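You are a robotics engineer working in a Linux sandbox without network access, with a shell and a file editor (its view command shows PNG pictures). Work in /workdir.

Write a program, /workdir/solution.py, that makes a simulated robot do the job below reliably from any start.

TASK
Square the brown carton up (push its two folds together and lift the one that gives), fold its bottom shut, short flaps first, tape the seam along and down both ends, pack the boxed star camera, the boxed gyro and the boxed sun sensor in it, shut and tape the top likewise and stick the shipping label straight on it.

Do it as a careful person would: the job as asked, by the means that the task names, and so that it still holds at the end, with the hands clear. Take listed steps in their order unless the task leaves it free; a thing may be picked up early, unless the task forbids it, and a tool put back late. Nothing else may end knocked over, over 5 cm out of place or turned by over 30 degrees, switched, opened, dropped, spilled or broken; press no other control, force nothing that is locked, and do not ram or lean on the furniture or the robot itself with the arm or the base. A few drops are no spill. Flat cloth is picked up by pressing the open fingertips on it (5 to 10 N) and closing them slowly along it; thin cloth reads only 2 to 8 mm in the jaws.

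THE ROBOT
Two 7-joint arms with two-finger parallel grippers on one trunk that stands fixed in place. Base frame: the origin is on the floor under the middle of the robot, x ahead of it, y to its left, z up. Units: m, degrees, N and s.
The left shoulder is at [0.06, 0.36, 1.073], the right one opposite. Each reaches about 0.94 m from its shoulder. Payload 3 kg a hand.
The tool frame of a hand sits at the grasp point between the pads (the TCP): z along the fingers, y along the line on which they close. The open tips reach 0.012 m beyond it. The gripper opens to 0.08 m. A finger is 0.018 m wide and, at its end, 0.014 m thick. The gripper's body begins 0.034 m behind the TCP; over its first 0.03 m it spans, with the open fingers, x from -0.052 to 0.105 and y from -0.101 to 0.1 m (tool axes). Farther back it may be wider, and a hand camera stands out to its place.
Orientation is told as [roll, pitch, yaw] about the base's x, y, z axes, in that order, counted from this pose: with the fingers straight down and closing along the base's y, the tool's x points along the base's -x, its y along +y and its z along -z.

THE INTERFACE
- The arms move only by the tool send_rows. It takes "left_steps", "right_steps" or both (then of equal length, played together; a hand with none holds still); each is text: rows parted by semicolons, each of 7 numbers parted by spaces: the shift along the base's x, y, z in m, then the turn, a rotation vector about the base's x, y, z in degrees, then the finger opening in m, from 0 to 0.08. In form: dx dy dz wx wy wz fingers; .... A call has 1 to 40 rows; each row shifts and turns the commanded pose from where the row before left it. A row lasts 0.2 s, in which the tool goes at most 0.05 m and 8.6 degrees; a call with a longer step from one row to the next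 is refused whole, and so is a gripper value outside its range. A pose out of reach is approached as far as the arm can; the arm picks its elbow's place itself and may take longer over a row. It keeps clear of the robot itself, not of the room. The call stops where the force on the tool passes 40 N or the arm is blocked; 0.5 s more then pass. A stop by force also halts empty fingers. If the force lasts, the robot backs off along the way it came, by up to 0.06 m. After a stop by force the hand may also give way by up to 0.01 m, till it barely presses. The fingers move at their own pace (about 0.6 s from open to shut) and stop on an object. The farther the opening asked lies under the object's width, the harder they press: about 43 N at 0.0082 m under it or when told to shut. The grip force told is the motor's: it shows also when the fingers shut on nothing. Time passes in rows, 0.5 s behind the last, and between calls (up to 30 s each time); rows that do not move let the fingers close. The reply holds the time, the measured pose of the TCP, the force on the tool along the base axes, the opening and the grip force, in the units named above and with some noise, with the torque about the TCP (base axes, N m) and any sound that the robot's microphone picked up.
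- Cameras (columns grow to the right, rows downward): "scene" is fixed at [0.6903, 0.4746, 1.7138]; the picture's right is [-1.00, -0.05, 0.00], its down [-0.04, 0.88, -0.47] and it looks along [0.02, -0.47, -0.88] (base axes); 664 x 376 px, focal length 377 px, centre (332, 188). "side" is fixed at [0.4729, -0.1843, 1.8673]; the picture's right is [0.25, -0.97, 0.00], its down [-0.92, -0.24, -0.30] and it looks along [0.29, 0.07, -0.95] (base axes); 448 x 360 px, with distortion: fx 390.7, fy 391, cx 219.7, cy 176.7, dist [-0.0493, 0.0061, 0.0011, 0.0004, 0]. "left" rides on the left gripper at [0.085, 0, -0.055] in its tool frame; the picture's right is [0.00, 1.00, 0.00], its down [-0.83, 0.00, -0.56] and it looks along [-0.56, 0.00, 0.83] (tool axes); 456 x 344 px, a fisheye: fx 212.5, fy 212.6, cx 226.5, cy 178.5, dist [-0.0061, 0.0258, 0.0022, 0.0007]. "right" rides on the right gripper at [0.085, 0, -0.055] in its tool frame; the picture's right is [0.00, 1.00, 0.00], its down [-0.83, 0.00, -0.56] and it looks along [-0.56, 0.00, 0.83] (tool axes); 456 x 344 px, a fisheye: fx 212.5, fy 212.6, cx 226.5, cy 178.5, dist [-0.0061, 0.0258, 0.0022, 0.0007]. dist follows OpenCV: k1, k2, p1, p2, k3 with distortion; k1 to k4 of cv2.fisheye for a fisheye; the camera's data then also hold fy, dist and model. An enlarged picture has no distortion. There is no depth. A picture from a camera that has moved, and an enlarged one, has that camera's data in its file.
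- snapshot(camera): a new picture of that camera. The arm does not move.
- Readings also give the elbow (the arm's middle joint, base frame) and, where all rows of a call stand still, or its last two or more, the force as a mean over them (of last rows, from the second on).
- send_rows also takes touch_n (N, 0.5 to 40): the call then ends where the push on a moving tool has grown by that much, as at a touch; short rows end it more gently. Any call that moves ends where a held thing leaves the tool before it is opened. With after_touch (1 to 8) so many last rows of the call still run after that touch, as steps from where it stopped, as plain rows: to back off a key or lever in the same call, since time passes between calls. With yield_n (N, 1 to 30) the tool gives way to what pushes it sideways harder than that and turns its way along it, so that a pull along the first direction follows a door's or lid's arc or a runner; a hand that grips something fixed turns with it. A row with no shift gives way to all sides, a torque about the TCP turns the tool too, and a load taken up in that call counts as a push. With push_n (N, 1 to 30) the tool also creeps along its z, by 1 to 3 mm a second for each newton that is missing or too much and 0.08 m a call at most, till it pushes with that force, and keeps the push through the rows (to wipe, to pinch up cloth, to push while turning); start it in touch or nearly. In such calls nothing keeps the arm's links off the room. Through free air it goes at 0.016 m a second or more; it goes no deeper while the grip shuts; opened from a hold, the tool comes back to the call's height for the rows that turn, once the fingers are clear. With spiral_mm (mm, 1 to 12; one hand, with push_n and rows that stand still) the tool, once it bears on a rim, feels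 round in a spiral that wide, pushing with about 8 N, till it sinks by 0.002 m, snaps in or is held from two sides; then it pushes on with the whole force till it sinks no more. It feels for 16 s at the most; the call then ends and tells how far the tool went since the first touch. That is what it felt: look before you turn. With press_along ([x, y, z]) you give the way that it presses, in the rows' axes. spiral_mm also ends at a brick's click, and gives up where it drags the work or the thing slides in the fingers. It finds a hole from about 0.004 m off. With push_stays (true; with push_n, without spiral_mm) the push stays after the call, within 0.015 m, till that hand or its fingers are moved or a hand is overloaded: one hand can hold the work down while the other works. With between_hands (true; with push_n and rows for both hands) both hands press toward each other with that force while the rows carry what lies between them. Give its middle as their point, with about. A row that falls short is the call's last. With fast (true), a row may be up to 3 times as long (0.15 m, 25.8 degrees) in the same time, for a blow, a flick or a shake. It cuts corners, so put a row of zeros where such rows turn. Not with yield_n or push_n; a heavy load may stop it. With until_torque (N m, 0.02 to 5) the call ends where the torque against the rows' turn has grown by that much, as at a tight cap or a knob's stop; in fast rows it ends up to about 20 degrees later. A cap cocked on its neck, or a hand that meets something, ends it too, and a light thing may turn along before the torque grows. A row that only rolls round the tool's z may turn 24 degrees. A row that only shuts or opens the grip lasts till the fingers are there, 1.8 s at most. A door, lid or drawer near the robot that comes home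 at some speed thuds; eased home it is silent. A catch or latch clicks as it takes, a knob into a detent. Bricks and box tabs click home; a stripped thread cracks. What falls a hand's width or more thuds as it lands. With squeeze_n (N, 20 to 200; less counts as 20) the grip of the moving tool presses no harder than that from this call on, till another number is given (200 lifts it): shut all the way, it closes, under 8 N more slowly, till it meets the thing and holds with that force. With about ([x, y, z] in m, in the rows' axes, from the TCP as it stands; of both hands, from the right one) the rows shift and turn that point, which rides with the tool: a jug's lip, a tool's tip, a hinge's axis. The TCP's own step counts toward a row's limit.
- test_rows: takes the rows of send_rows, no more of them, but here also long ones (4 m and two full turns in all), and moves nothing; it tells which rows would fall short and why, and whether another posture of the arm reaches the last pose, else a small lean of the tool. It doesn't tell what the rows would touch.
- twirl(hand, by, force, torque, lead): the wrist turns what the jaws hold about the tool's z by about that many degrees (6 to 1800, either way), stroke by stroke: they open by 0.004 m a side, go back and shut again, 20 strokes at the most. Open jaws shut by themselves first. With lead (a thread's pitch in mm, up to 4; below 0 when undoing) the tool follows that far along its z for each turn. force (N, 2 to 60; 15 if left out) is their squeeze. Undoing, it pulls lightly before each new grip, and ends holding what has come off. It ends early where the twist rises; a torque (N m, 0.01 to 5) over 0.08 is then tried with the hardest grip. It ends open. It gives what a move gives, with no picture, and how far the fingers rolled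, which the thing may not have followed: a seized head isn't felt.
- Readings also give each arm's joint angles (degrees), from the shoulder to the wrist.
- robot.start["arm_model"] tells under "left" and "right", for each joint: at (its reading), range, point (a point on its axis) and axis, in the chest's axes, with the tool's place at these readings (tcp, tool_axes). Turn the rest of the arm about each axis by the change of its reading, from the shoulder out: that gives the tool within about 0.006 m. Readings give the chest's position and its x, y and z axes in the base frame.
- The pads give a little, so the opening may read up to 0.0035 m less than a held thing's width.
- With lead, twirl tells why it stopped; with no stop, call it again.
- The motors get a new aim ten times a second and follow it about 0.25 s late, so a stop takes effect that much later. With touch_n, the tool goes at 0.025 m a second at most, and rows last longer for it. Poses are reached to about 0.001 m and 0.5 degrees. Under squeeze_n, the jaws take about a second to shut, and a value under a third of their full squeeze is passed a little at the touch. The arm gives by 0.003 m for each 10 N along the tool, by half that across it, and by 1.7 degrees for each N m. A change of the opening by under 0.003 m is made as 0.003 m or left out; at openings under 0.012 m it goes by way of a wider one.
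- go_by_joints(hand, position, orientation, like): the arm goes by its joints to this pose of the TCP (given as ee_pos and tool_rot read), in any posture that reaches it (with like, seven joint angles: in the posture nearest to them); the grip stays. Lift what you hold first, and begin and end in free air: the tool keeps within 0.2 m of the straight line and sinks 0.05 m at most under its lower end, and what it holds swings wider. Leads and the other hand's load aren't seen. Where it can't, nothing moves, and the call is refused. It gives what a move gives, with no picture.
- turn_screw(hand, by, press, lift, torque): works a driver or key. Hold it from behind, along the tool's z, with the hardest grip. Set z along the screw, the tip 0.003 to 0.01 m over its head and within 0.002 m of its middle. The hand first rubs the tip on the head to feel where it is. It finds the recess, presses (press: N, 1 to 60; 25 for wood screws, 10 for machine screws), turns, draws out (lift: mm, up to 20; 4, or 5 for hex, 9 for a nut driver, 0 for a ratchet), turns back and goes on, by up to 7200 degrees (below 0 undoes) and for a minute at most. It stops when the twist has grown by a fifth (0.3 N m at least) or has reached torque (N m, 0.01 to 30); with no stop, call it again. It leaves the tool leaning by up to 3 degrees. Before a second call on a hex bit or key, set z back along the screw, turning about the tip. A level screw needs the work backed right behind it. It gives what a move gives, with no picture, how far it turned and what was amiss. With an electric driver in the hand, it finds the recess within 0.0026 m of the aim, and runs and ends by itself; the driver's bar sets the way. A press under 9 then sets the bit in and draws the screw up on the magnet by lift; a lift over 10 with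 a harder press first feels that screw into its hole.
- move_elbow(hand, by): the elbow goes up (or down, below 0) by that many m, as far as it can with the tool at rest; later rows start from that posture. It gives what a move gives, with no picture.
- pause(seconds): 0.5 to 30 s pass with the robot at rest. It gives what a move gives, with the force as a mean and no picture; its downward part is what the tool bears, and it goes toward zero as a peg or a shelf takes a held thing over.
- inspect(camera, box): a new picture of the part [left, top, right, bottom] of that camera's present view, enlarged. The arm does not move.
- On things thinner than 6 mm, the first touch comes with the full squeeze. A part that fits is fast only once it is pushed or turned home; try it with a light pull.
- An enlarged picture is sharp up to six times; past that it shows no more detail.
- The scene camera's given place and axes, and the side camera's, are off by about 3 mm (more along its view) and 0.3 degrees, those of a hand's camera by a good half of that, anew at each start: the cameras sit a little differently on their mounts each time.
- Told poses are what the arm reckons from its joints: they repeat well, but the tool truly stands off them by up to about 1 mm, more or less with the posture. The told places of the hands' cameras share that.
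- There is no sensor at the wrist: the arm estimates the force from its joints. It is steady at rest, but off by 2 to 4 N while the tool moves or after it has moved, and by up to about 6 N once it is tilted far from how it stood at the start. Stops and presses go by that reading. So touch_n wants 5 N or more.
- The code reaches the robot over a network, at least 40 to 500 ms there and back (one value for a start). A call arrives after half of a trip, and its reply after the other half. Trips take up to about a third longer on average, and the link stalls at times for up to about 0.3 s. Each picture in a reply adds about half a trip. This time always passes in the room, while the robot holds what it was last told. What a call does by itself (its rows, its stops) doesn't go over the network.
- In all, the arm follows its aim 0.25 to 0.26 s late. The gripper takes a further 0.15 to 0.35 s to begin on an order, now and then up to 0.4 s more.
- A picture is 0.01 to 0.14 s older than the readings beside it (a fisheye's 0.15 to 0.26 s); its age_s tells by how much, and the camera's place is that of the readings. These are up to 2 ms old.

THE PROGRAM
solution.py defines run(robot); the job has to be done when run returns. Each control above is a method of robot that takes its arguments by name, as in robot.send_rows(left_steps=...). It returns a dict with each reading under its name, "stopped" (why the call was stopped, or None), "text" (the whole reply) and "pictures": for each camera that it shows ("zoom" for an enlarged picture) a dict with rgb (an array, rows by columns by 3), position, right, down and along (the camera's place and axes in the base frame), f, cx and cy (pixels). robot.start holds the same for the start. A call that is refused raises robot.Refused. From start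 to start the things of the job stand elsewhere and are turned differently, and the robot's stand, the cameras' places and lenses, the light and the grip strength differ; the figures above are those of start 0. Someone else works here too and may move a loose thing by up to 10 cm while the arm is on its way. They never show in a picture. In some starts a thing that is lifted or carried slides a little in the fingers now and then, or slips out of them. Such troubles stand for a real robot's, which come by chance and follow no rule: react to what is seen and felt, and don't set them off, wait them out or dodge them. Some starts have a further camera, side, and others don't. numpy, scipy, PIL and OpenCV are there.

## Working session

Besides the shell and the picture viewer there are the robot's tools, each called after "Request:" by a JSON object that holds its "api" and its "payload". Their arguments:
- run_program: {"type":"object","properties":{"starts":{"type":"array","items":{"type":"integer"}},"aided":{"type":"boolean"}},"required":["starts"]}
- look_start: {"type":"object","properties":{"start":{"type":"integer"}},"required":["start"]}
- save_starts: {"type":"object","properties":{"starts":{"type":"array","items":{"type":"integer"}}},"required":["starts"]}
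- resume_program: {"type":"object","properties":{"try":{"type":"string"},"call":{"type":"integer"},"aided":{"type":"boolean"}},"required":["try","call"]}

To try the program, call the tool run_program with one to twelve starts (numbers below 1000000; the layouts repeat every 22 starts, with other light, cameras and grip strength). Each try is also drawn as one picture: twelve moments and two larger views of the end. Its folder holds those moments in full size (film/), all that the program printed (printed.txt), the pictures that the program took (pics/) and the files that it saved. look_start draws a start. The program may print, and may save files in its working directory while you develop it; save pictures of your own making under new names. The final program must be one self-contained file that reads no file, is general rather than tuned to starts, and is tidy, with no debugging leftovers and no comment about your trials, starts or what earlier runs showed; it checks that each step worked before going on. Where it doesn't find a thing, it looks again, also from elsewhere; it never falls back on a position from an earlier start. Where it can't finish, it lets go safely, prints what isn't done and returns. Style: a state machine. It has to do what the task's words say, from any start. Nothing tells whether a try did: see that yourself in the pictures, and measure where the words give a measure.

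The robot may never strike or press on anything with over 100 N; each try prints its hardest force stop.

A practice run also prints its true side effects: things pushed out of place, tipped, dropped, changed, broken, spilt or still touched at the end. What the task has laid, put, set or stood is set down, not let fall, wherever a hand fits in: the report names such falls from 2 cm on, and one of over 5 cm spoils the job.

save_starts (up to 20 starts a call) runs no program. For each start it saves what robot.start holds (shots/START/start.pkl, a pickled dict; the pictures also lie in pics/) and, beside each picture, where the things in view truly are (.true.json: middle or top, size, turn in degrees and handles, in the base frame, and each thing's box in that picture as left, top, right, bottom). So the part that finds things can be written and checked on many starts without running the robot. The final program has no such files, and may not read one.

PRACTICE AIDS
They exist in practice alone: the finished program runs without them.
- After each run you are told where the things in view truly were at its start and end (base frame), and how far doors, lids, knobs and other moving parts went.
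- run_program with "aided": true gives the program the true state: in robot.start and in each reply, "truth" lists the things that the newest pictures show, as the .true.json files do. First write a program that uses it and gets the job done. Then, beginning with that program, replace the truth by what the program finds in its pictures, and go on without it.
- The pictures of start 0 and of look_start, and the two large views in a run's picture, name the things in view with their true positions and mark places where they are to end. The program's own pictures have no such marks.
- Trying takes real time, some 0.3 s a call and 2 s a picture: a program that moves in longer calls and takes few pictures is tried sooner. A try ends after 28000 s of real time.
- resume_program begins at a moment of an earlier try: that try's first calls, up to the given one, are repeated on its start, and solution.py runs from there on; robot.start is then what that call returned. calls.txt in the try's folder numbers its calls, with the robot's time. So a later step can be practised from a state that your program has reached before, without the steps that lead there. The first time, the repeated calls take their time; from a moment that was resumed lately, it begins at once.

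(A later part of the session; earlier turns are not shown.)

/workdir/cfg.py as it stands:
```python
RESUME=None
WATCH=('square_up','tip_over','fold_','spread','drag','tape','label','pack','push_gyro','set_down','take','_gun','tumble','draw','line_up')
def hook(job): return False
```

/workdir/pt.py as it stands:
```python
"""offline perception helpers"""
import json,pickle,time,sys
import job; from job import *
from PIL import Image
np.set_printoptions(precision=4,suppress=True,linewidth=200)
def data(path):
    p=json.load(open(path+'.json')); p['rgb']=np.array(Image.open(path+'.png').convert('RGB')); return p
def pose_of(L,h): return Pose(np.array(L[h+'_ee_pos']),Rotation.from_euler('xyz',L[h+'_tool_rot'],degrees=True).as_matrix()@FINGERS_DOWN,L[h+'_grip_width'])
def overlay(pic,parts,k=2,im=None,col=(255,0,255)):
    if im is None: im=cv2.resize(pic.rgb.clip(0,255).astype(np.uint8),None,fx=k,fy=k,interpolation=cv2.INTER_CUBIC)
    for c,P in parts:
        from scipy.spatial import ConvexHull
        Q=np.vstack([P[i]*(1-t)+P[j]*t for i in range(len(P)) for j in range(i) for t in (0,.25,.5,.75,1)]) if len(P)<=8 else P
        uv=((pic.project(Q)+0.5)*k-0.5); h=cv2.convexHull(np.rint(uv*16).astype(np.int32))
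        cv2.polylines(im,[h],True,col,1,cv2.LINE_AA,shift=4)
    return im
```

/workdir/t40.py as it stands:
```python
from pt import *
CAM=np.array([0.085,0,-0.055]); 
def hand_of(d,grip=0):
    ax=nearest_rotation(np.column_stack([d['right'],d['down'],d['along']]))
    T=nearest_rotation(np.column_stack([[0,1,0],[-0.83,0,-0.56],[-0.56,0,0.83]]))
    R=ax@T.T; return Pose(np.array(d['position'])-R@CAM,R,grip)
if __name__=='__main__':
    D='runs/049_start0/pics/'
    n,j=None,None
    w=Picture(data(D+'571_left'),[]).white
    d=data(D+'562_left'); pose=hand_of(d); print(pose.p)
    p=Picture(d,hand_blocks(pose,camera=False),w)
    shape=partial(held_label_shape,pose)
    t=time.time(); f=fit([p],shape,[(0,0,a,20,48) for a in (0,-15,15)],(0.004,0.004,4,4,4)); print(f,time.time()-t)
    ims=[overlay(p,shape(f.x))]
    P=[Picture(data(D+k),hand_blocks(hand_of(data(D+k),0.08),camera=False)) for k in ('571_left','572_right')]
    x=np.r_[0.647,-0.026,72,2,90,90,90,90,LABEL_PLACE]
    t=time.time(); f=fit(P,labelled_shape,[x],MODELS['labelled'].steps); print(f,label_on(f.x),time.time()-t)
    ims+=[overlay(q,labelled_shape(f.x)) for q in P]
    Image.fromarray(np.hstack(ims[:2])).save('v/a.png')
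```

```bash
cd /workdir; cat lp.py; cat t85.py; sed -n 1,400p runs/086_start1114/log.txt | grep -n -i "examine\|missed\|gyro\|set_right" | head -50
```

```text
from t40 import *
import re,glob,os
def snaps(run):
    """call number -> picture path (no extension)"""
    if not os.path.exists(f'runs/{run}/log.txt'):
        s=[int(l.split()[0]) for l in open(f'runs/{run}/calls.txt') if 'snapshot' in l]
        return dict(zip(s,[f[:-4] for f in sorted(glob.glob(f'runs/{run}/pics/*.png'),key=lambda f:int(f.split('/')[-1].split('_')[0])) if '/000_' not in f]))
    log=open(f'runs/{run}/log.txt').read().split('\n')
    s=[int(re.findall(r'\[(\d+) ',l)[0]) for l in log if ' snap ' in l and l.lstrip().startswith('[')]
    pics=[f[:-4] for f in sorted(glob.glob(f'runs/{run}/pics/*.png'),key=lambda f:int(f.split('/')[-1].split('_')[0])) if '/000_' not in f]
    return dict(zip(s,pics[-len(s):]))
def pic(run,n,grip=0.08):
    S=snaps(run); hand=S[n].split('_')[-1]
    first=[f for f in S.values() if f.endswith(hand)][0]
    w=Picture(data(first),[]).white
    d=data(S[n]); return Picture(d,hand_blocks(hand_of(d,grip),camera=False),w)
def mp(p,*names,k=1):
    return cv2.resize((np.dstack([p.maps[n] for n in names]+[p.maps['red']*0]*(3-len(names)))*255).clip(0,255).astype(np.uint8),None,fx=k,fy=k)
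from lp import *
import sys
from PIL import Image
run=sys.argv[1]; S=snaps(run)
ims=[cv2.imread(S[int(n)]+'.png') for n in sys.argv[2:]]
for im,n in zip(ims,sys.argv[2:]): cv2.putText(im,n,(5,20),0,0.7,(0,255,255),2)
while len(ims)%3: ims.append(ims[0]*0)
cv2.imwrite('v/a.png',np.vstack([np.hstack(ims[i:i+3]) for i in range(0,len(ims),3)]))
7:    find gyro: [ 0.6598  0.2057 -3.75    0.      0.74    0.      0.    ] fits [(0.89, 0.85)] truth: 
16:    find gyro: [0.6591 0.2065 1.1719 0.     0.74   0.     0.    ] fits [(0.95, 0.88)] truth: 
211:    find gyro: [0.5808 0.3026 0.2344 0.     0.74   0.     0.    ] fits [(0.98, 0.9)] truth: 
214:STATE set_right call 117 t=230 wall=365
225:STATE set_right call 125 t=248 wall=390
399:    find gyro: [0.5797 0.3035 0.2344 0.     0.74   0.     0.    ] fits [(0.95, 0.9)] truth: 
```

```bash
cd /workdir; cat src/2_vision.py
```

```text
# ---------------------------------------------------------------- seeing

BOX_COLOURS = ("green", "yellow", "blue")


def ramp(x, middle, width):
    return np.clip((x - middle) / width + 0.5, 0, 1)


class Picture:
    """One picture of a hand camera, with a map from 0 to 1 for each colour of interest."""

    def __init__(self, data, hidden, white=None):
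        self.rgb = cv2.GaussianBlur(np.asarray(data["rgb"], np.float32), (0, 0), 0.6)
        self.eye = np.array(data["position"], float)
        self.axes = nearest_rotation(np.column_stack([data["right"], data["down"], data["along"]]))
        self.focal, self.centre = vec(data["f"], data.get("fy", data["f"])), vec(data["cx"], data["cy"])
        self.fisheye = data.get("model") == "fisheye"
        self.dist = np.array(data["dist"], float) if data.get("dist") is not None else np.zeros(5)
        self.hidden = hidden
        self.white = self.table_colour() if white is None else white
        self.maps = self.colour_maps()

    def project(self, points):
        """Pixel places of points, with the pixels' middles at whole numbers."""
        x, y, z = np.moveaxis((points - self.eye) @ self.axes, -1, 0)
        k, r = self.dist, np.hypot(x, y) + 1e-12
        if self.fisheye:
            t = np.arctan2(r, z)
            scale = t * (1 + k[0] * t ** 2 + k[1] * t ** 4 + k[2] * t ** 6 + k[3] * t ** 8) / r
        else:
            z = z.clip(1e-3)
            scale = (1 + k[0] * (r / z) ** 2 + k[1] * (r / z) ** 4) / z
        return np.stack([x * scale, y * scale], -1) * self.focal + self.centre - 0.5

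    def sample(self, image, points):
        """The image's values at a grid of points, zero outside the picture."""
        uv = self.project(points).astype(np.float32)
        return cv2.remap(image, uv[..., 0], uv[..., 1], cv2.INTER_LINEAR)

    def table_colour(self):
        colours = self.sample(self.rgb, table_grid(0.55, 0.88, -0.55, 0.55, 0.01)).reshape(-1, 3)
        plain = (colours.max(1) > 60) & (colours.min(1) > 0.7 * colours.max(1))
        return np.median(colours[plain], axis=0)

    def colour_maps(self):
        r, g, b = np.moveaxis((self.rgb + 2) / (self.white + 2), -1, 0)
        greenness, warmth = (2 * g - r - b) / (r + g + b), (r - b) / (r + b)
        lit = (self.rgb.max(2) > 12).astype(np.float32)
        maps = {"red": ramp(-greenness, 0.135, 0.1) * (warmth > 0.08),
                "green": ramp(greenness, 0.11, 0.08) * (g > r) * (g > b),
                "yellow": ramp(greenness, 0.075, 0.05) * (r >= g) * (warmth > 0.12),
                "blue": ramp(-warmth, 0.21, 0.1) * (b > g)}
        vivid = cv2.dilate(np.max(list(maps.values()), axis=0).astype(np.float32), np.ones((3, 3)))
        maps["card"] = ramp(warmth, 0.12, 0.08) * (1 - vivid)
        maps["dark"] = ramp(-(r + g + b) / 3, -0.62, 0.2) * ramp(-warmth, -0.03, 0.06) * (1 - vivid)
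        maps["paper"] = 1 - ramp(warmth, 0.11, 0.08) * (1 - maps["red"])
        maps = {name: (m * lit).astype(np.float32) for name, m in maps.items()}
        for name in BOX_COLOURS:
            maps[name] = filled(maps[name])
        maps["vivid"] = np.max([maps[name] for name in ("red", *BOX_COLOURS)], axis=0)
        maps["lit"] = cv2.erode(lit, np.ones((5, 5)))
        maps["tapelike"] = np.dstack([warmth / 0.03, -greenness / 0.015]).astype(np.float32)
        return maps

    def spots(self, colour, height, least_area, most_area=1.0, hidden=()):
        """Places of the colour's patches over the table, taken to lie at this height, the largest first."""
        step = 0.004
        grid = table_grid(0.46, 1.1, -0.72, 0.66, step) + UP * height
        patches = (self.sample(self.maps[colour], grid) > 0.5) & ~hits(self.eye, grid, [*self.hidden, *hidden])
        _, _, stats, middles = cv2.connectedComponentsWithStats(patches.astype(np.uint8))
        areas = stats[1:, cv2.CC_STAT_AREA] * step ** 2
        return [grid[int(middles[1 + i, 1]), int(middles[1 + i, 0]), :2] for i in np.argsort(-areas)
                if least_area <= areas[i] <= most_area]


def table_grid(x0, x1, y0, y1, step):
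    x, y = np.meshgrid(np.arange(x0, x1, step), np.arange(y0, y1, step))
    return np.stack([x, y, np.full_like(x, TABLE)], -1)


def filled(colour_map):
    """The map with each patch filled out to its convex outline, so that a box's white sticker counts too."""
    patches = cv2.morphologyEx((colour_map > 0.5).astype(np.uint8), cv2.MORPH_CLOSE, np.ones((3, 3)))
    inside = np.zeros_like(patches)
    for outline in cv2.findContours(patches, cv2.RETR_EXTERNAL, cv2.CHAIN_APPROX_SIMPLE)[0]:
        cv2.fillConvexPoly(inside, cv2.convexHull(outline), 1)
    return np.maximum(colour_map, cv2.erode(inside, np.ones((3, 3))))


def hits(eye, points, blocks, margin=0.003):
    """Whether the rays from the eye through the points meet any of the blocks."""
    hit = np.zeros(points.shape[:-1], bool)
    rays = (points - eye).astype(np.float32)
    for b in blocks:
        origin, per = (eye - b.centre) @ b.R, 1 / (rays @ b.R.astype(np.float32) + 1e-9)
        middle, span = -origin.astype(np.float32) * per, (b.half + margin).astype(np.float32) * np.abs(per)
        enter, leave = middle - span, middle + span
        enter = np.maximum(np.maximum(enter[..., 0], enter[..., 1]), enter[..., 2])
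        hit |= np.minimum(np.minimum(leave[..., 0], leave[..., 1]), leave[..., 2]) > np.maximum(enter, 0)
    return hit


class Solid(list):
    """Parts of a thing that may be seen from any side, and so are painted from the farthest to the nearest."""


class Window:
    """The part of a picture round a thing, as a pinhole view that scores outlines drawn into it.

    A pixel scores +1 for a colour that it has, -1 for one that it lacks, and 0 where something else is in the way.
    Where a decoy stands, the colour is no sign of the thing; a box's colour shows even in front of what may hide it.
    """

    SIZE = 240

    def __init__(self, picture, middle, radius, colours, hidden, decoys):
        distance = np.linalg.norm(middle - picture.eye)
        self.eye, self.axes = picture.eye, axes_from((middle - picture.eye) / distance, picture.axes[:, 1] + 1e-3)
        reach = min(radius / np.sqrt(max(distance ** 2 - radius ** 2, 1e-6)), 1.5)
        self.focal = self.SIZE / 2 / reach
        self.pixel = distance / self.focal
        u, v = np.meshgrid(*[np.arange(self.SIZE) - self.SIZE / 2] * 2)
        points = self.eye + np.stack([u, v, np.full_like(u, self.focal)], -1) @ self.axes.T * self.pixel

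        def covered(blocks):
            coarse = hits(self.eye, points[::2, ::2], blocks).astype(np.uint8)
            return cv2.resize(cv2.dilate(coarse, np.ones((2, 2))), u.shape, interpolation=cv2.INTER_NEAREST) > 0

        known = (picture.sample(picture.maps["lit"], points) > 0.9) & ~covered(picture.hidden)
        vivid, behind, decoy = picture.sample(picture.maps["vivid"], points), covered(hidden), covered(decoys)
        self.scores = {}
        for colour in colours:
            has = picture.sample(picture.maps[colour], points)
            score = (2 * has - 1) * known * (1 - (vivid - has).clip(0))
            score[behind] = score[behind].clip(0) * (colour in BOX_COLOURS)
            score[decoy] = score[decoy].clip(None, 0)
            self.scores[colour] = cv2.GaussianBlur(score.astype(np.float32), (0, 0), 1.0)

    def masks(self, parts):
        """Where each colour shows when the convex parts are painted in their order."""
        if isinstance(parts, Solid):
            parts = sorted(parts, key=lambda part: -np.linalg.norm(part[1].mean(0) - self.eye))
        seen = (np.vstack([points for _, points in parts]) - self.eye) @ self.axes
        uv = (seen[:, :2] / seen[:, 2:].clip(0.01) * self.focal + self.SIZE / 2).clip(-2000, 2000)
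        uv, first = np.rint(uv * 16).astype(np.int32), 0
        canvas, numbers = np.zeros((self.SIZE, self.SIZE), np.uint8), {c: i + 1 for i, c in enumerate(self.scores)}
        for colour, points in parts:
            cv2.fillConvexPoly(canvas, cv2.convexHull(uv[first:first + len(points)]), numbers.get(colour, 0), shift=4)
            first += len(points)
        return {colour: canvas == number for colour, number in numbers.items()}

    def score(self, parts):
        return sum(self.scores[c][mask].sum() for c, mask in self.masks(parts).items()) * self.pixel ** 2

    def agreement(self, parts):
        """Areas that agree with the outline, that disagree in and just round it, and of the whole outline."""
        right = wrong = whole = 0
        for colour, mask in self.masks(parts).items():
            score = self.scores[colour]
            around = (cv2.dilate(mask.astype(np.uint8), np.ones((21, 21))) > 0) & ~mask
            right += score[mask].clip(0).sum()
            wrong += score[around].clip(0).sum() - score[mask].clip(None, 0).sum()
            whole += mask.sum()
        return vec(right, wrong, whole) * self.pixel ** 2


Fit = namedtuple("Fit", "x match seen")


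def climb(value, x, steps, halvings):
    """Pattern search for the greatest value near x."""
    x, steps = np.array(x, float), np.array(steps, float)
    best = value(x)
    for _ in range(halvings):
        for _ in range(12):
            before = x
            for move in np.diag(steps)[steps > 0]:
                for trial in (x + move, x - move):
                    if (v := value(trial)) > best:
                        x, best = trial, v
                        break
            if x is before:
                break
            if (v := value(2 * x - before)) > best:
                x, best = 2 * x - before, v
        steps = steps / 2
    return best, x


def fit(pictures, shape, guesses, steps, hidden=(), decoys=(), stiffness=1):
    """The parameters with which shape(x), a list of coloured convex parts, best explains the pictures.

    The stiffer a parameter, the more evidence it takes to move it from the first guess.
    """
    def windows(xs, margin):
        parts = [part for x in xs for part in shape(x)]
        points = np.vstack([p for _, p in parts])
        middle = (points.min(0) + points.max(0)) / 2
        radius = np.linalg.norm(points - middle, axis=1).max() + margin
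        colours = sorted({c for c, _ in parts if c})
        return [Window(p, middle, radius, colours, list(hidden), list(decoys)) for p in pictures]

    def valuer(views, guess):
        expected = np.where(np.greater(stiffness, 1), guesses[0], guess)

        def value(x):
            parts = shape(x)
            doubt = 3e-6 * (np.abs(x - expected) * stiffness / steps.clip(1e-9)).sum()
            return sum(w.score(parts) for w in views) - doubt
        return value

    guesses, steps = np.array(guesses, float), np.array(steps, float)
    views = windows(guesses, 0.04)
    x = max((climb(valuer(views, g), g, steps, 3) for g in guesses), key=lambda found: found[0])[1]
    views = windows([x], 0.015)
    x = climb(valuer(views, x), x, steps / 4, 5)[1]
    areas = np.array([w.agreement(shape(x)) for w in views])
    right, wrong, _ = areas.sum(0)
    return Fit(x, right / (right + wrong + 1e-9), (areas[:, 0] / (areas[:, 2] + 1e-9)).max())


class Outline:
    """The edge of a held thing's colour as the hand's camera saw it at the grip, to tell how it has slipped since."""

    STEPS = vec(0.004, 0.004, 4)
    STIFFNESS = vec(0.17, 0.17, 0.03)

    def __init__(self, picture, pose, colour, part):
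        self.colour = colour
        self.tool = Pose((pose.p - picture.eye) @ picture.axes, picture.axes.T @ pose.R, 0)
        points = skin([part._replace(half=part.half + 0.003)], 0.0015)
        depths = self.depths(picture, self.edges(picture), points)
        on_edge = np.abs(depths) < 0.8
        self.points, self.gripped = (points[on_edge] - pose.p) @ pose.R, depths[on_edge]

    def edges(self, picture):
        """How many pixels deep each pixel lies in the colour, below zero outside it."""
        inside = (picture.maps[self.colour] > 0.5).astype(np.uint8)
        return cv2.distanceTransform(inside, cv2.DIST_L2, 5) - cv2.distanceTransform(1 - inside, cv2.DIST_L2, 5)

    @staticmethod
    def depths(picture, edges, points):
        lit, depths = (picture.sample(image, points[None])[0] for image in (picture.maps["lit"], edges))
        return np.where((lit > 0.99) & ~hits(picture.eye, points, picture.hidden, 0.002), depths, np.nan)

    def slip(self, picture):
        """The thing's shift along the tool's x and z and its turn between the pads; None if it is not seen there."""
        edges = self.edges(picture)
        pose = Pose(picture.eye + picture.axes @ self.tool.p, picture.axes @ self.tool.R, 0)

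        def value(slip):
            held = slipped(pose, slip)
            errors = self.depths(picture, edges, held.p + self.points @ held.R.T) - self.gripped
            return -np.nan_to_num(np.log1p(errors ** 2), nan=1.5).mean() - np.abs(slip / self.STEPS) @ self.STIFFNESS

        guesses = itertools.product((0,), (0, -0.006, 0.006), (0, -6, 6, -15, 15))
        best, slip = max((climb(value, guess, self.STEPS, 6) for guess in guesses), key=lambda found: found[0])
        return slip if best > -2.4 else None
```

```bash
cd /workdir; awk '/\[28[0-9] /{f=1} f{print; n++} n>90{exit}' runs/086_start1114/log.txt | cut -c1-230
```

```text
 [280 554s] free_hands:2217 send | L [0.607 0.0756 1.0035] F[1 3 1] g0.0/24 q[15 33 12 79 5 94 24]
 [281 555s] free_hands:2220 send | L [0.607 0.0756 1.0035] F[1 3 1] g0.015/0 q[15 33 12 79 5 94 24]
 [282 557s] free_hands:2220 send | R [ 0.5497 -0.4209 1.1004] F[ 1 0 -1] g0.0801/0 q[ 6 -11 -12 126 -3 64 -5]
 [283 559s] free_hands:2220 send | L [0.6169 0.0747 1.0454] F[1 3 1] g0.015/0 q[ 16 34 12 72 5 100 24] | R [ 0.5496 -0.4207 1.1459] F[ 1 1 -2] g0.0801/0 q[ 6 -12 -12 121 -3 71 -5]
 [284 560s] free_hands:2220 send | L [0.6172 0.0751 1.0694] F[0 3 1] g0.015/0 q[ 16 34 12 69 5 104 25] | R [ 0.5497 -0.4207 1.1455] F[ 1 1 -1] g0.0801/0 q[ 6 -12 -12 121 -3 71 -5]
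 [285 563s] look_from:1489 send | L [0.5343 0.2143 1.1391] F[0 2 1] g0.0801/0 q[ 6 -15 8 126 11 64 -59] | R [ 0.5344 -0.2138 1.1394] F[ 2 -1 -2] g0.0801/0 q[ 22 -14 -7 126 6 63 -55]
 [286 563s] look_from:1492 snap left
 [287 563s] look_from:1492 snap right
    find top: [  0.6179  -0.0204  -0.3125   2.7812   7.625    1.625  -26.5625 -33.875 ] fits [(0.97, 0.92)] truth: 
 [288 566s] look_from:1489 send | L [ 0.62 -0.0217 1.0351] F[0 2 0] g0.0801/0 q[ 25 47 15 52 -5 104 15] | R [ 0.55 -0.4207 1.1001] F[ 2 0 -1] g0.0801/0 q[ 5 -11 -11 126 -2 64 -5]
 [289 566s] look_from:1492 snap left
 [290 566s] look_from:1492 snap right
 [291 570s] look_from:1489 send | L [0.6695 0.2706 1.1014] F[1 2 0] g0.0801/0 q[ 3 11 5 100 -1 69 9] | R [ 0.6695 -0.2195 1.1001] F[ 1 -1 -1] g0.0801/0 q[14 12 -1 98 0 70 12]
 [292 570s] look_from:1492 snap left
 [293 570s] look_from:1492 snap right
    find tape gun: [ 0.8018 -0.389   1.125   0.    ] fits [(0.93, 0.8), (0.45, 0.29)] truth: 
    find_fallen gyro: [ 0.6126  0.1714 15.      0.      0.74    0.      0.    ] fits [(0.98, 0.93, [0.612, 0.171, 13.594, 0.0, 0.735, 1.125, -9.25]), (0.96, 0.9, [0.613, 0.173, 13.594, 1.0, 0.736, 0.625, 4.125]), (0.94, 0.91, [0.6
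    find sun sensor: [ 0.5785 -0.4825  0.      0.      0.74    0.      0.    ] fits [(0.93, 0.83)] truth: 
    find star camera: [ 0.7644 -0.5382 69.375   0.      0.74    0.      0.    ] fits [(0.94, 0.85)] truth: 
STATE set_right call 293 t=570 wall=878
 [294 574s] travel:1485 send | R [ 0.5498 -0.4198 1.1003] F[ 1 1 -1] g0.0801/0 q[ 4 -11 -10 126 -2 65 -5]
 [295 577s] look_from:1489 send | L [0.5398 0.2922 0.979 ] F[2 2 1] g0.0801/0 q[ 2 -6 4 142 12 39 -61]
 [296 577s] look_from:1492 snap left
 [297 581s] look_from:1489 send | L [0.5753 0.1482 0.9781] F[0 4 1] g0.0801/0 q[ 10 12 10 117 8 60 47]
 [298 581s] look_from:1492 snap left
    find_fallen gyro: [ 0.6034  0.1658 10.3125  2.      0.74    0.      0.    ] fits [(0.95, 0.93, [0.612, 0.171, 14.766, 1.0, 0.728, -7.5, -10.5]), (0.95, 0.91, [0.612, 0.171, 15.0, 0.0, 0.736, -6.75, 1.688]), (0.88, 0.97, [0.616
 [299 583s] travel:1485 send | R [ 0.5501 -0.419 1.1001] F[ 2 0 -1] g0.0801/0 q[ 4 -10 -10 126 -2 65 -5]
 [300 587s] travel:1485 send | L [0.6006 0.1792 0.9 ] F[-1 3 1] g0.0741/0 q[ -17 19 32 129 49 30 -110]
 [301 587s] take_box:1688 snap left
    find gyro: [ 0.6081  0.1765 13.5938  2.      0.74    0.      0.    ] fits [(0.84, 0.67)] truth: 
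 [302 589s] take:1574 send | L [0.6056 0.1899 0.8541] F[-1 3 0] g0.0741/0 q[ -18 26 31 127 50 26 -115]
 truth: 
 [303 591s] take:1575 send | L [0.6061 0.1897 0.8094] F[0 2 1] g0.0741/0 q[ -17 33 32 125 51 22 -119]
 truth: 
 [304 594s] take:1577 send | L [0.6061 0.1897 0.8094] F[0 2 1] g0.0/25 q[ -17 33 32 125 51 22 -119]
 truth: 
 [305 594s] take:1578 snap left
set_right: the fingers missed the gyro
STATE recover call 305 t=594 wall=908
 [306 596s] free_hands:2215 paus
 [307 598s] free_hands:2220 send | L [0.6061 0.1897 0.8094] F[0 2 0] g0.015/0 q[ -17 33 32 125 51 22 -119]
 [308 599s] free_hands:2220 send | R [ 0.5501 -0.4189 1.1001] F[ 2 1 -2] g0.0801/0 q[ 4 -10 -10 126 -2 65 -5]
 [309 601s] free_hands:2220 send | L [0.6033 0.2014 0.8508] F[ 0 1 -2] g0.015/0 q[ -19 26 32 128 50 26 -116] | R [ 0.5503 -0.4197 1.1455] F[2 0 0] g0.0801/0 q[ 4 -12 -10 121 -2 71 -5]
 [310 604s] free_hands:2220 send | L [0.6034 0.2015 1.0709] F[ 0 2 -1] g0.015/0 q[-21 -1 30 124 44 53 -97] | R [ 0.5503 -0.4196 1.1453] F[2 0 0] g0.0801/0 q[ 4 -12 -10 121 -2 71 -5]
 [311 606s] look_from:1489 send | L [0.5327 0.1941 1.14 ] F[1 2 0] g0.0798/0 q[-22 -17 35 125 19 65 -63] | R [ 0.5322 -0.2348 1.1403] F[ 2 -1 -1] g0.0801/0 q[ 20 -16 -7 127 7 64 -58]
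 [312 606s] look_from:1492 snap left
 [313 606s] look_from:1492 snap right
    find top: [  0.618   -0.0205  -0.3125   1.3125   8.       0.6875 -26.375  -34.25  ] fits [(0.97, 0.93)] truth: 
 [314 610s] look_from:1489 send | L [0.6709 0.269 1.1001] F[0 1 0] g0.0798/0 q[-28 14 40 100 -10 70 15] | R [ 0.6703 -0.2204 1.0989] F[ 0 -1 -1] g0.0801/0 q[17 13 -4 98 1 70 12]
 [315 610s] look_from:1492 snap left
 [316 610s] look_from:1492 snap right
    find tape gun: [ 0.8015 -0.3892  0.8438  0.    ] fits [(0.93, 0.8), (0.45, 0.44), (0.45, 0.44)] truth: 
    find_fallen gyro: [ 0.6123  0.172  15.      0.      0.74    0.      0.    ] fits [(0.97, 0.9, [0.614, 0.172, 15.0, 0.0, 0.74, -4.5, -8.688]), (0.96, 0.9, [0.612, 0.173, 15.0, 1.0, 0.739, -2.0, 3.75]), (0.94, 0.91, [0.612, 0.17
    find sun sensor: [ 0.5791 -0.4823  2.8125  0.      0.74    0.      0.    ] fits [(0.94, 0.84)] truth: 
    find star camera: [ 0.7647 -0.5381 69.375   0.      0.74    0.      0.    ] fits [(0.94, 0.85)] truth: 
STATE set_right call 316 t=610 wall=929
 [317 615s] travel:1485 send | R [ 0.5492 -0.4197 1.1004] F[ 3 0 -1] g0.0801/0 q[ 10 -11 -16 126 -4 64 -4]
 [318 618s] look_from:1489 send | L [0.5392 0.293 0.9793] F[0 2 0] g0.0798/0 q[-31 -7 38 141 18 40 -66]
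 [319 618s] look_from:1492 snap left
 [320 621s] look_from:1489 send | L [0.5741 0.149 0.9788] F[1 3 0] g0.0798/0 q[-22 15 44 117 -1 59 53]
 [321 621s] look_from:1492 snap left
    find_fallen gyro: [0.6034 0.166  9.6094 2.     0.74   0.     0.    ] fits [(0.95, 0.94, [0.612, 0.171, 14.297, 1.0, 0.729, -6.375, -10.312]), (0.95, 0.91, [0.612, 0.171, 14.062, 0.0, 0.736, -6.188, 2.0]), (0.88, 0.96, [0.616, 
 [322 624s] travel:1485 send | R [ 0.5491 -0.4199 1.1004] F[ 4 0 -1] g0.0801/0 q[ 10 -11 -16 126 -4 64 -4]
 [323 628s] travel:1485 send | L [0.6012 0.1807 0.8995] F[0 2 0] g0.0738/0 q[-56 43 67 132 -13 21 -67]
 [324 628s] take_box:1688 snap left
    find gyro: [ 0.6084  0.1766 14.2969  2.      0.74    0.      0.    ] fits [(0.83, 0.67)] truth: 
 [325 629s] take:1574 send | L [0.6064 0.1895 0.8538] F[0 2 1] g0.0738/0 q[-52 47 60 130 -16 18 -69]
 truth: 
 [326 632s] take:1575 send | L [0.6061 0.19 0.8089] F[-1 2 3] g0.0738/0 q[-47 51 54 129 -18 14 -70]
 truth: 
 [327 634s] take:1577 send | L [0.606 0.19 0.8089] F[-1 2 3] g0.0/26 q[-47 51 54 129 -18 14 -70]
 truth: 
 [328 634s] take:1578 snap left
set_right: the fingers missed the gyro
STATE recover call 328 t=634 wall=957
 [329 636s] free_hands:2215 paus
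 [330 638s] free_hands:2220 send | L [0.606 0.19 0.8089] F[-1 2 3] g0.015/0 q[-47 51 54 129 -18 14 -70]
 [331 640s] free_hands:2220 send | R [ 0.5489 -0.4202 1.1006] F[ 2 0 -1] g0.0801/0 q[ 10 -11 -16 126 -4 64 -4]
 [332 641s] free_hands:2220 send | L [0.604 0.2016 0.8504] F[-1 2 0] g0.015/0 q[-53 48 60 131 -16 18 -70] | R [ 0.5494 -0.4201 1.1448] F[1 0 0] g0.0801/0 q[ 10 -13 -16 121 -4 71 -4]
 [333 644s] free_hands:2220 send | L [0.6038 0.2015 1.0703] F[-1 3 0] g0.015/0 q[-79 37 95 127 -7 42 -64] | R [ 0.5494 -0.4204 1.1452] F[1 0 0] g0.0801/0 q[ 10 -13 -16 121 -4 71 -4]
 [334 646s] look_from:1489 send | L [0.6034 0.2494 1.0711] F[0 2 0] g0.015/0 q[-85 40 96 127 -9 46 -67]
 [335 648s] look_from:1489 go_b | L [0.5539 0.2511 1.0712] F[0 2 0] g0.015/0 q[-44 -2 53 119 11 73 -71]
 [336 651s] look_from:1489 go_b | L [0.5323 0.2503 1.1397] F[ 1 2 -2] g0.015/0 q[ 8 -16 3 127 9 64 -62]
 [337 654s] look_from:1489 send | L [0.5324 0.1933 1.1392] F[0 4 0] g0.0801/0 q[ 10 -14 7 125 10 63 -56] | R [ 0.5327 -0.2348 1.1391] F[2 0 0] g0.0801/0 q[ 26 -16 -12 127 5 63 -56]
 [338 654s] look_from:1492 snap left
 [339 654s] look_from:1492 snap right
    find top: [  0.618   -0.0205  -0.3125   1.7188   8.       0.6875 -26.     -34.25  ] fits [(0.97, 0.93)] truth: 
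 [340 657s] look_from:1489 send | L [0.6696 0.2697 1.0991] F[0 1 0] g0.0801/0 q[ 4 11 4 100 -1 69 9] | R [ 0.6708 -0.2201 1.0995] F[1 0 0] g0.0801/0 q[ 23 13 -11 98 2 69 11]
 [341 657s] look_from:1492 snap left
 [342 657s] look_from:1492 snap right
    find tape gun: [ 0.802  -0.3896  0.9375  0.    ] fits [(0.94, 0.8), (0.44, 0.29), (0.45, 0.48)] truth: 
```

```bash
cd /workdir; grep -n "find_fallen gyro" runs/086_start1114/log.txt | sed -n 1,6p | cut -c1-900; python3 t85.py 086_start1114 292 296 298 301 305 315; grep -n "find_fallen" -A12 tail.py | head -50
```

```text
429:    find_fallen gyro: [ 0.5618  0.2401 52.7344  2.      0.74    0.      0.    ] fits [(0.92, 0.82, [0.562, 0.24, 52.734, 2.0, 0.74, 0.0, 0.0]), (0.72, 0.67, [0.554, 0.231, 53.438, 1.0, 0.74, 0.0, 0.0]), (0.63, 0.55, [0.556, 0.239, 56.25, 0.0, 0.74, 0.0, 0.0])] truth: 
438:    find_fallen gyro: [ 0.559   0.2403 45.4688  2.      0.74    0.      0.    ] fits [(0.9, 0.85, [0.559, 0.24, 45.469, 2.0, 0.74, 0.0, 0.0]), (0.7, 0.91, [0.569, 0.227, 130.312, 0.0, 0.74, 0.0, 0.0]), (0.73, 0.79, [0.564, 0.24, 49.688, 1.0, 0.74, 0.0, 0.0])] truth: 
468:    find_fallen gyro: [  0.578    0.2347 135.       0.       0.74     0.       0.    ] fits [(0.87, 0.9, [0.577, 0.234, 138.75, 1.0, 0.74, 0.0, 0.0]), (0.91, 0.86, [0.578, 0.235, 135.0, 0.0, 0.74, 0.0, 0.0]), (0.71, 0.81, [0.57, 0.239, 139.688, 2.0, 0.74, 0.0, 0.0])] truth: 
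511:    find_fallen gyro: [ 0.6126  0.1714 15.      0.      0.74    0.      0.    ] fits [(0.98, 0.93, [0.612, 0.171, 13.594, 0.0, 0.735, 1.125, -9.25]), (0.96, 0.9, [0.613, 0.173, 13.594, 1.0, 0.736, 0.625, 4.125]), (0.94, 0.91, [0.612, 0.173, 13.594, 1.0, 0.74, 0.0, 0.0]), (0.91, 0.84, [0.613, 0.171, 15.0, 0.0, 0.74, 0.0, 0.0])] truth: 
520:    find_fallen gyro: [ 0.6034  0.1658 10.3125  2.      0.74    0.      0.    ] fits [(0.95, 0.93, [0.612, 0.171, 14.766, 1.0, 0.728, -7.5, -10.5]), (0.95, 0.91, [0.612, 0.171, 15.0, 0.0, 0.736, -6.75, 1.688]), (0.88, 0.97, [0.616, 0.171, 15.938, 2.0, 0.721, -46.75, -6.187]), (0.85, 0.96, [0.603, 0.166, 10.312, 2.0, 0.74, 0.0, 0.0])] truth: 
547:    find_fallen gyro: [ 0.6123  0.172  15.      0.      0.74    0.      0.    ] fits [(0.97, 0.9, [0.614, 0.172, 15.0, 0.0, 0.74, -4.5, -8.688]), (0.96, 0.9, [0.612, 0.173, 15.0, 1.0, 0.739, -2.0, 3.75]), (0.94, 0.91, [0.612, 0.173, 14.062, 1.0, 0.74, 0.0, 0.0]), (0.91, 0.84, [0.612, 0.172, 15.0, 0.0, 0.74, 0.0, 0.0])] truth: 
53:_ffb, _ffg = find_fallen_box, find_fallen_gun
54-def told(name, x):
55-    best = sorted(FITS, key=lambda f: -f.match * f.seen)[:4]
56:    print(f'    find_fallen {name}: {x} fits', [(round(f.match, 2), round(f.seen, 2), f.x.round(3).tolist()) for f in best], TAP.brief(('gun',) if 'gun' in name else (name,))); return x
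57:def find_fallen_box(name, *a):
58-    del FITS[:]; return told(name, _ffb(name, *a))
59:def find_fallen_gun(*a):
60-    del FITS[:]; return told('tape gun', _ffg(*a))
61-_slip = Job.gun_slip
62-def slip(self):
63-    x = None
64-    try: x = _slip(self)
65-    finally: print('    slip', self.grasp.name, x, TAP.brief((self.grasp.name,)))
66-    return x
67-Job.gun_slip = slip
68-_ls = Job.label_slip
69-def label_slip(self):
70-    del FITS[:]; x = _ls(self); print('    slip label', x, FITS, TAP.brief(('shipping',))); return x
71-Job.label_slip = label_slip
```

View /workdir/v/a.png

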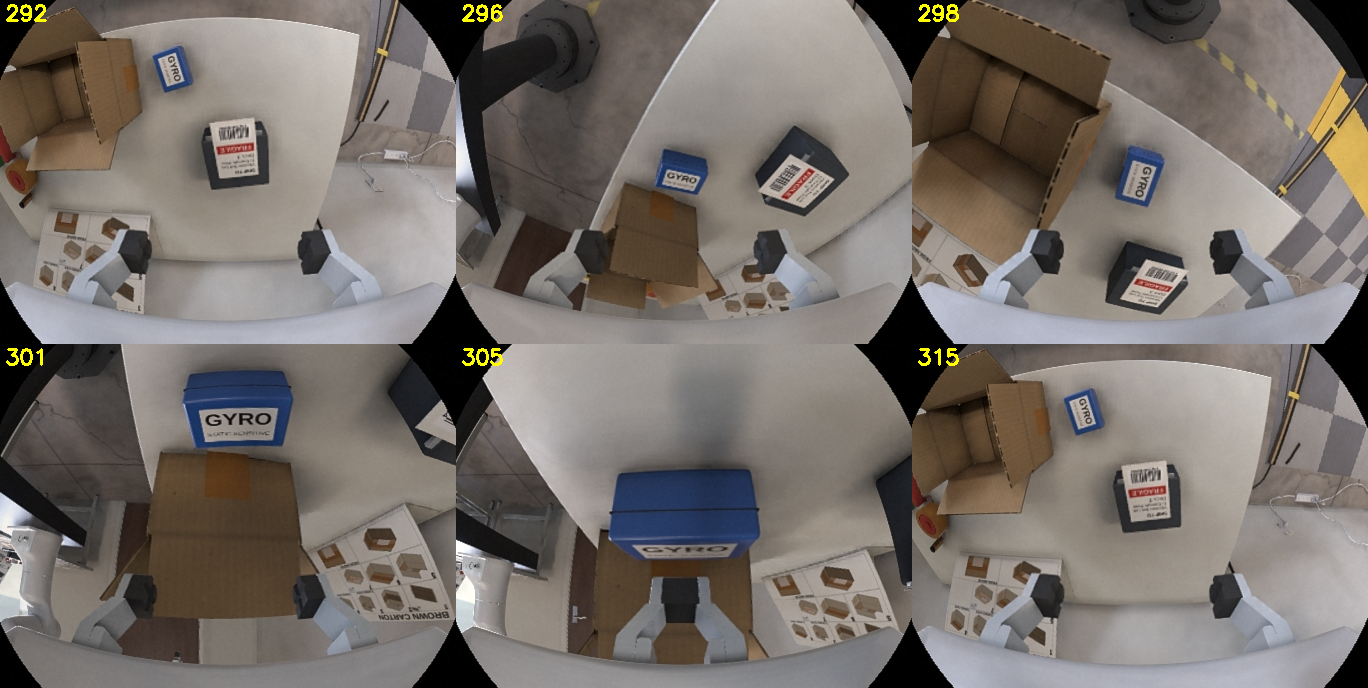

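```bash
cd /workdir; grep -l "find_fallen_box" *.py; grep -c "find_fallen " runs/*/log.txt | grep -v ":0"; cat t40.py | head -40
```

```text
devjob.py
e3.py
job.py
t80.py
t81.py
tail.py
runs/060_start6/log.txt:7
runs/061_start6/log.txt:7
runs/062_start28/log.txt:15
runs/067_start39/log.txt:2
runs/067_start41/log.txt:4
runs/068_start50/log.txt:2
runs/069_start33/log.txt:3
runs/070_start33/log.txt:27
runs/071_start33/log.txt:14
runs/073_start115/log.txt:36
runs/075_start115/log.txt:14
runs/076_start115/log.txt:13
runs/077_start221/log.txt:2
runs/077_start238/log.txt:2
runs/077_start239/log.txt:6
runs/078_start443/log.txt:4
runs/078_start448/log.txt:4
runs/078_start453/log.txt:6
runs/078_start454/log.txt:4
runs/078_start456/log.txt:6
runs/079_start453/log.txt:2
runs/083_start662/log.txt:2
runs/083_start891/log.txt:2
runs/083_start892/log.txt:2
runs/086_start1106/log.txt:2
runs/086_start1114/log.txt:19
from pt import *
CAM=np.array([0.085,0,-0.055]); 
def hand_of(d,grip=0):
    ax=nearest_rotation(np.column_stack([d['right'],d['down'],d['along']]))
    T=nearest_rotation(np.column_stack([[0,1,0],[-0.83,0,-0.56],[-0.56,0,0.83]]))
    R=ax@T.T; return Pose(np.array(d['position'])-R@CAM,R,grip)
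if __name__=='__main__':
    D='runs/049_start0/pics/'
    n,j=None,None
    w=Picture(data(D+'571_left'),[]).white
    d=data(D+'562_left'); pose=hand_of(d); print(pose.p)
    p=Picture(d,hand_blocks(pose,camera=False),w)
    shape=partial(held_label_shape,pose)
    t=time.time(); f=fit([p],shape,[(0,0,a,20,48) for a in (0,-15,15)],(0.004,0.004,4,4,4)); print(f,time.time()-t)
    ims=[overlay(p,shape(f.x))]
    P=[Picture(data(D+k),hand_blocks(hand_of(data(D+k),0.08),camera=False)) for k in ('571_left','572_right')]
    x=np.r_[0.647,-0.026,72,2,90,90,90,90,LABEL_PLACE]
    t=time.time(); f=fit(P,labelled_shape,[x],MODELS['labelled'].steps); print(f,label_on(f.x),time.time()-t)
    ims+=[overlay(q,labelled_shape(f.x)) for q in P]
    Image.fromarray(np.hstack(ims[:2])).save('v/a.png')
```

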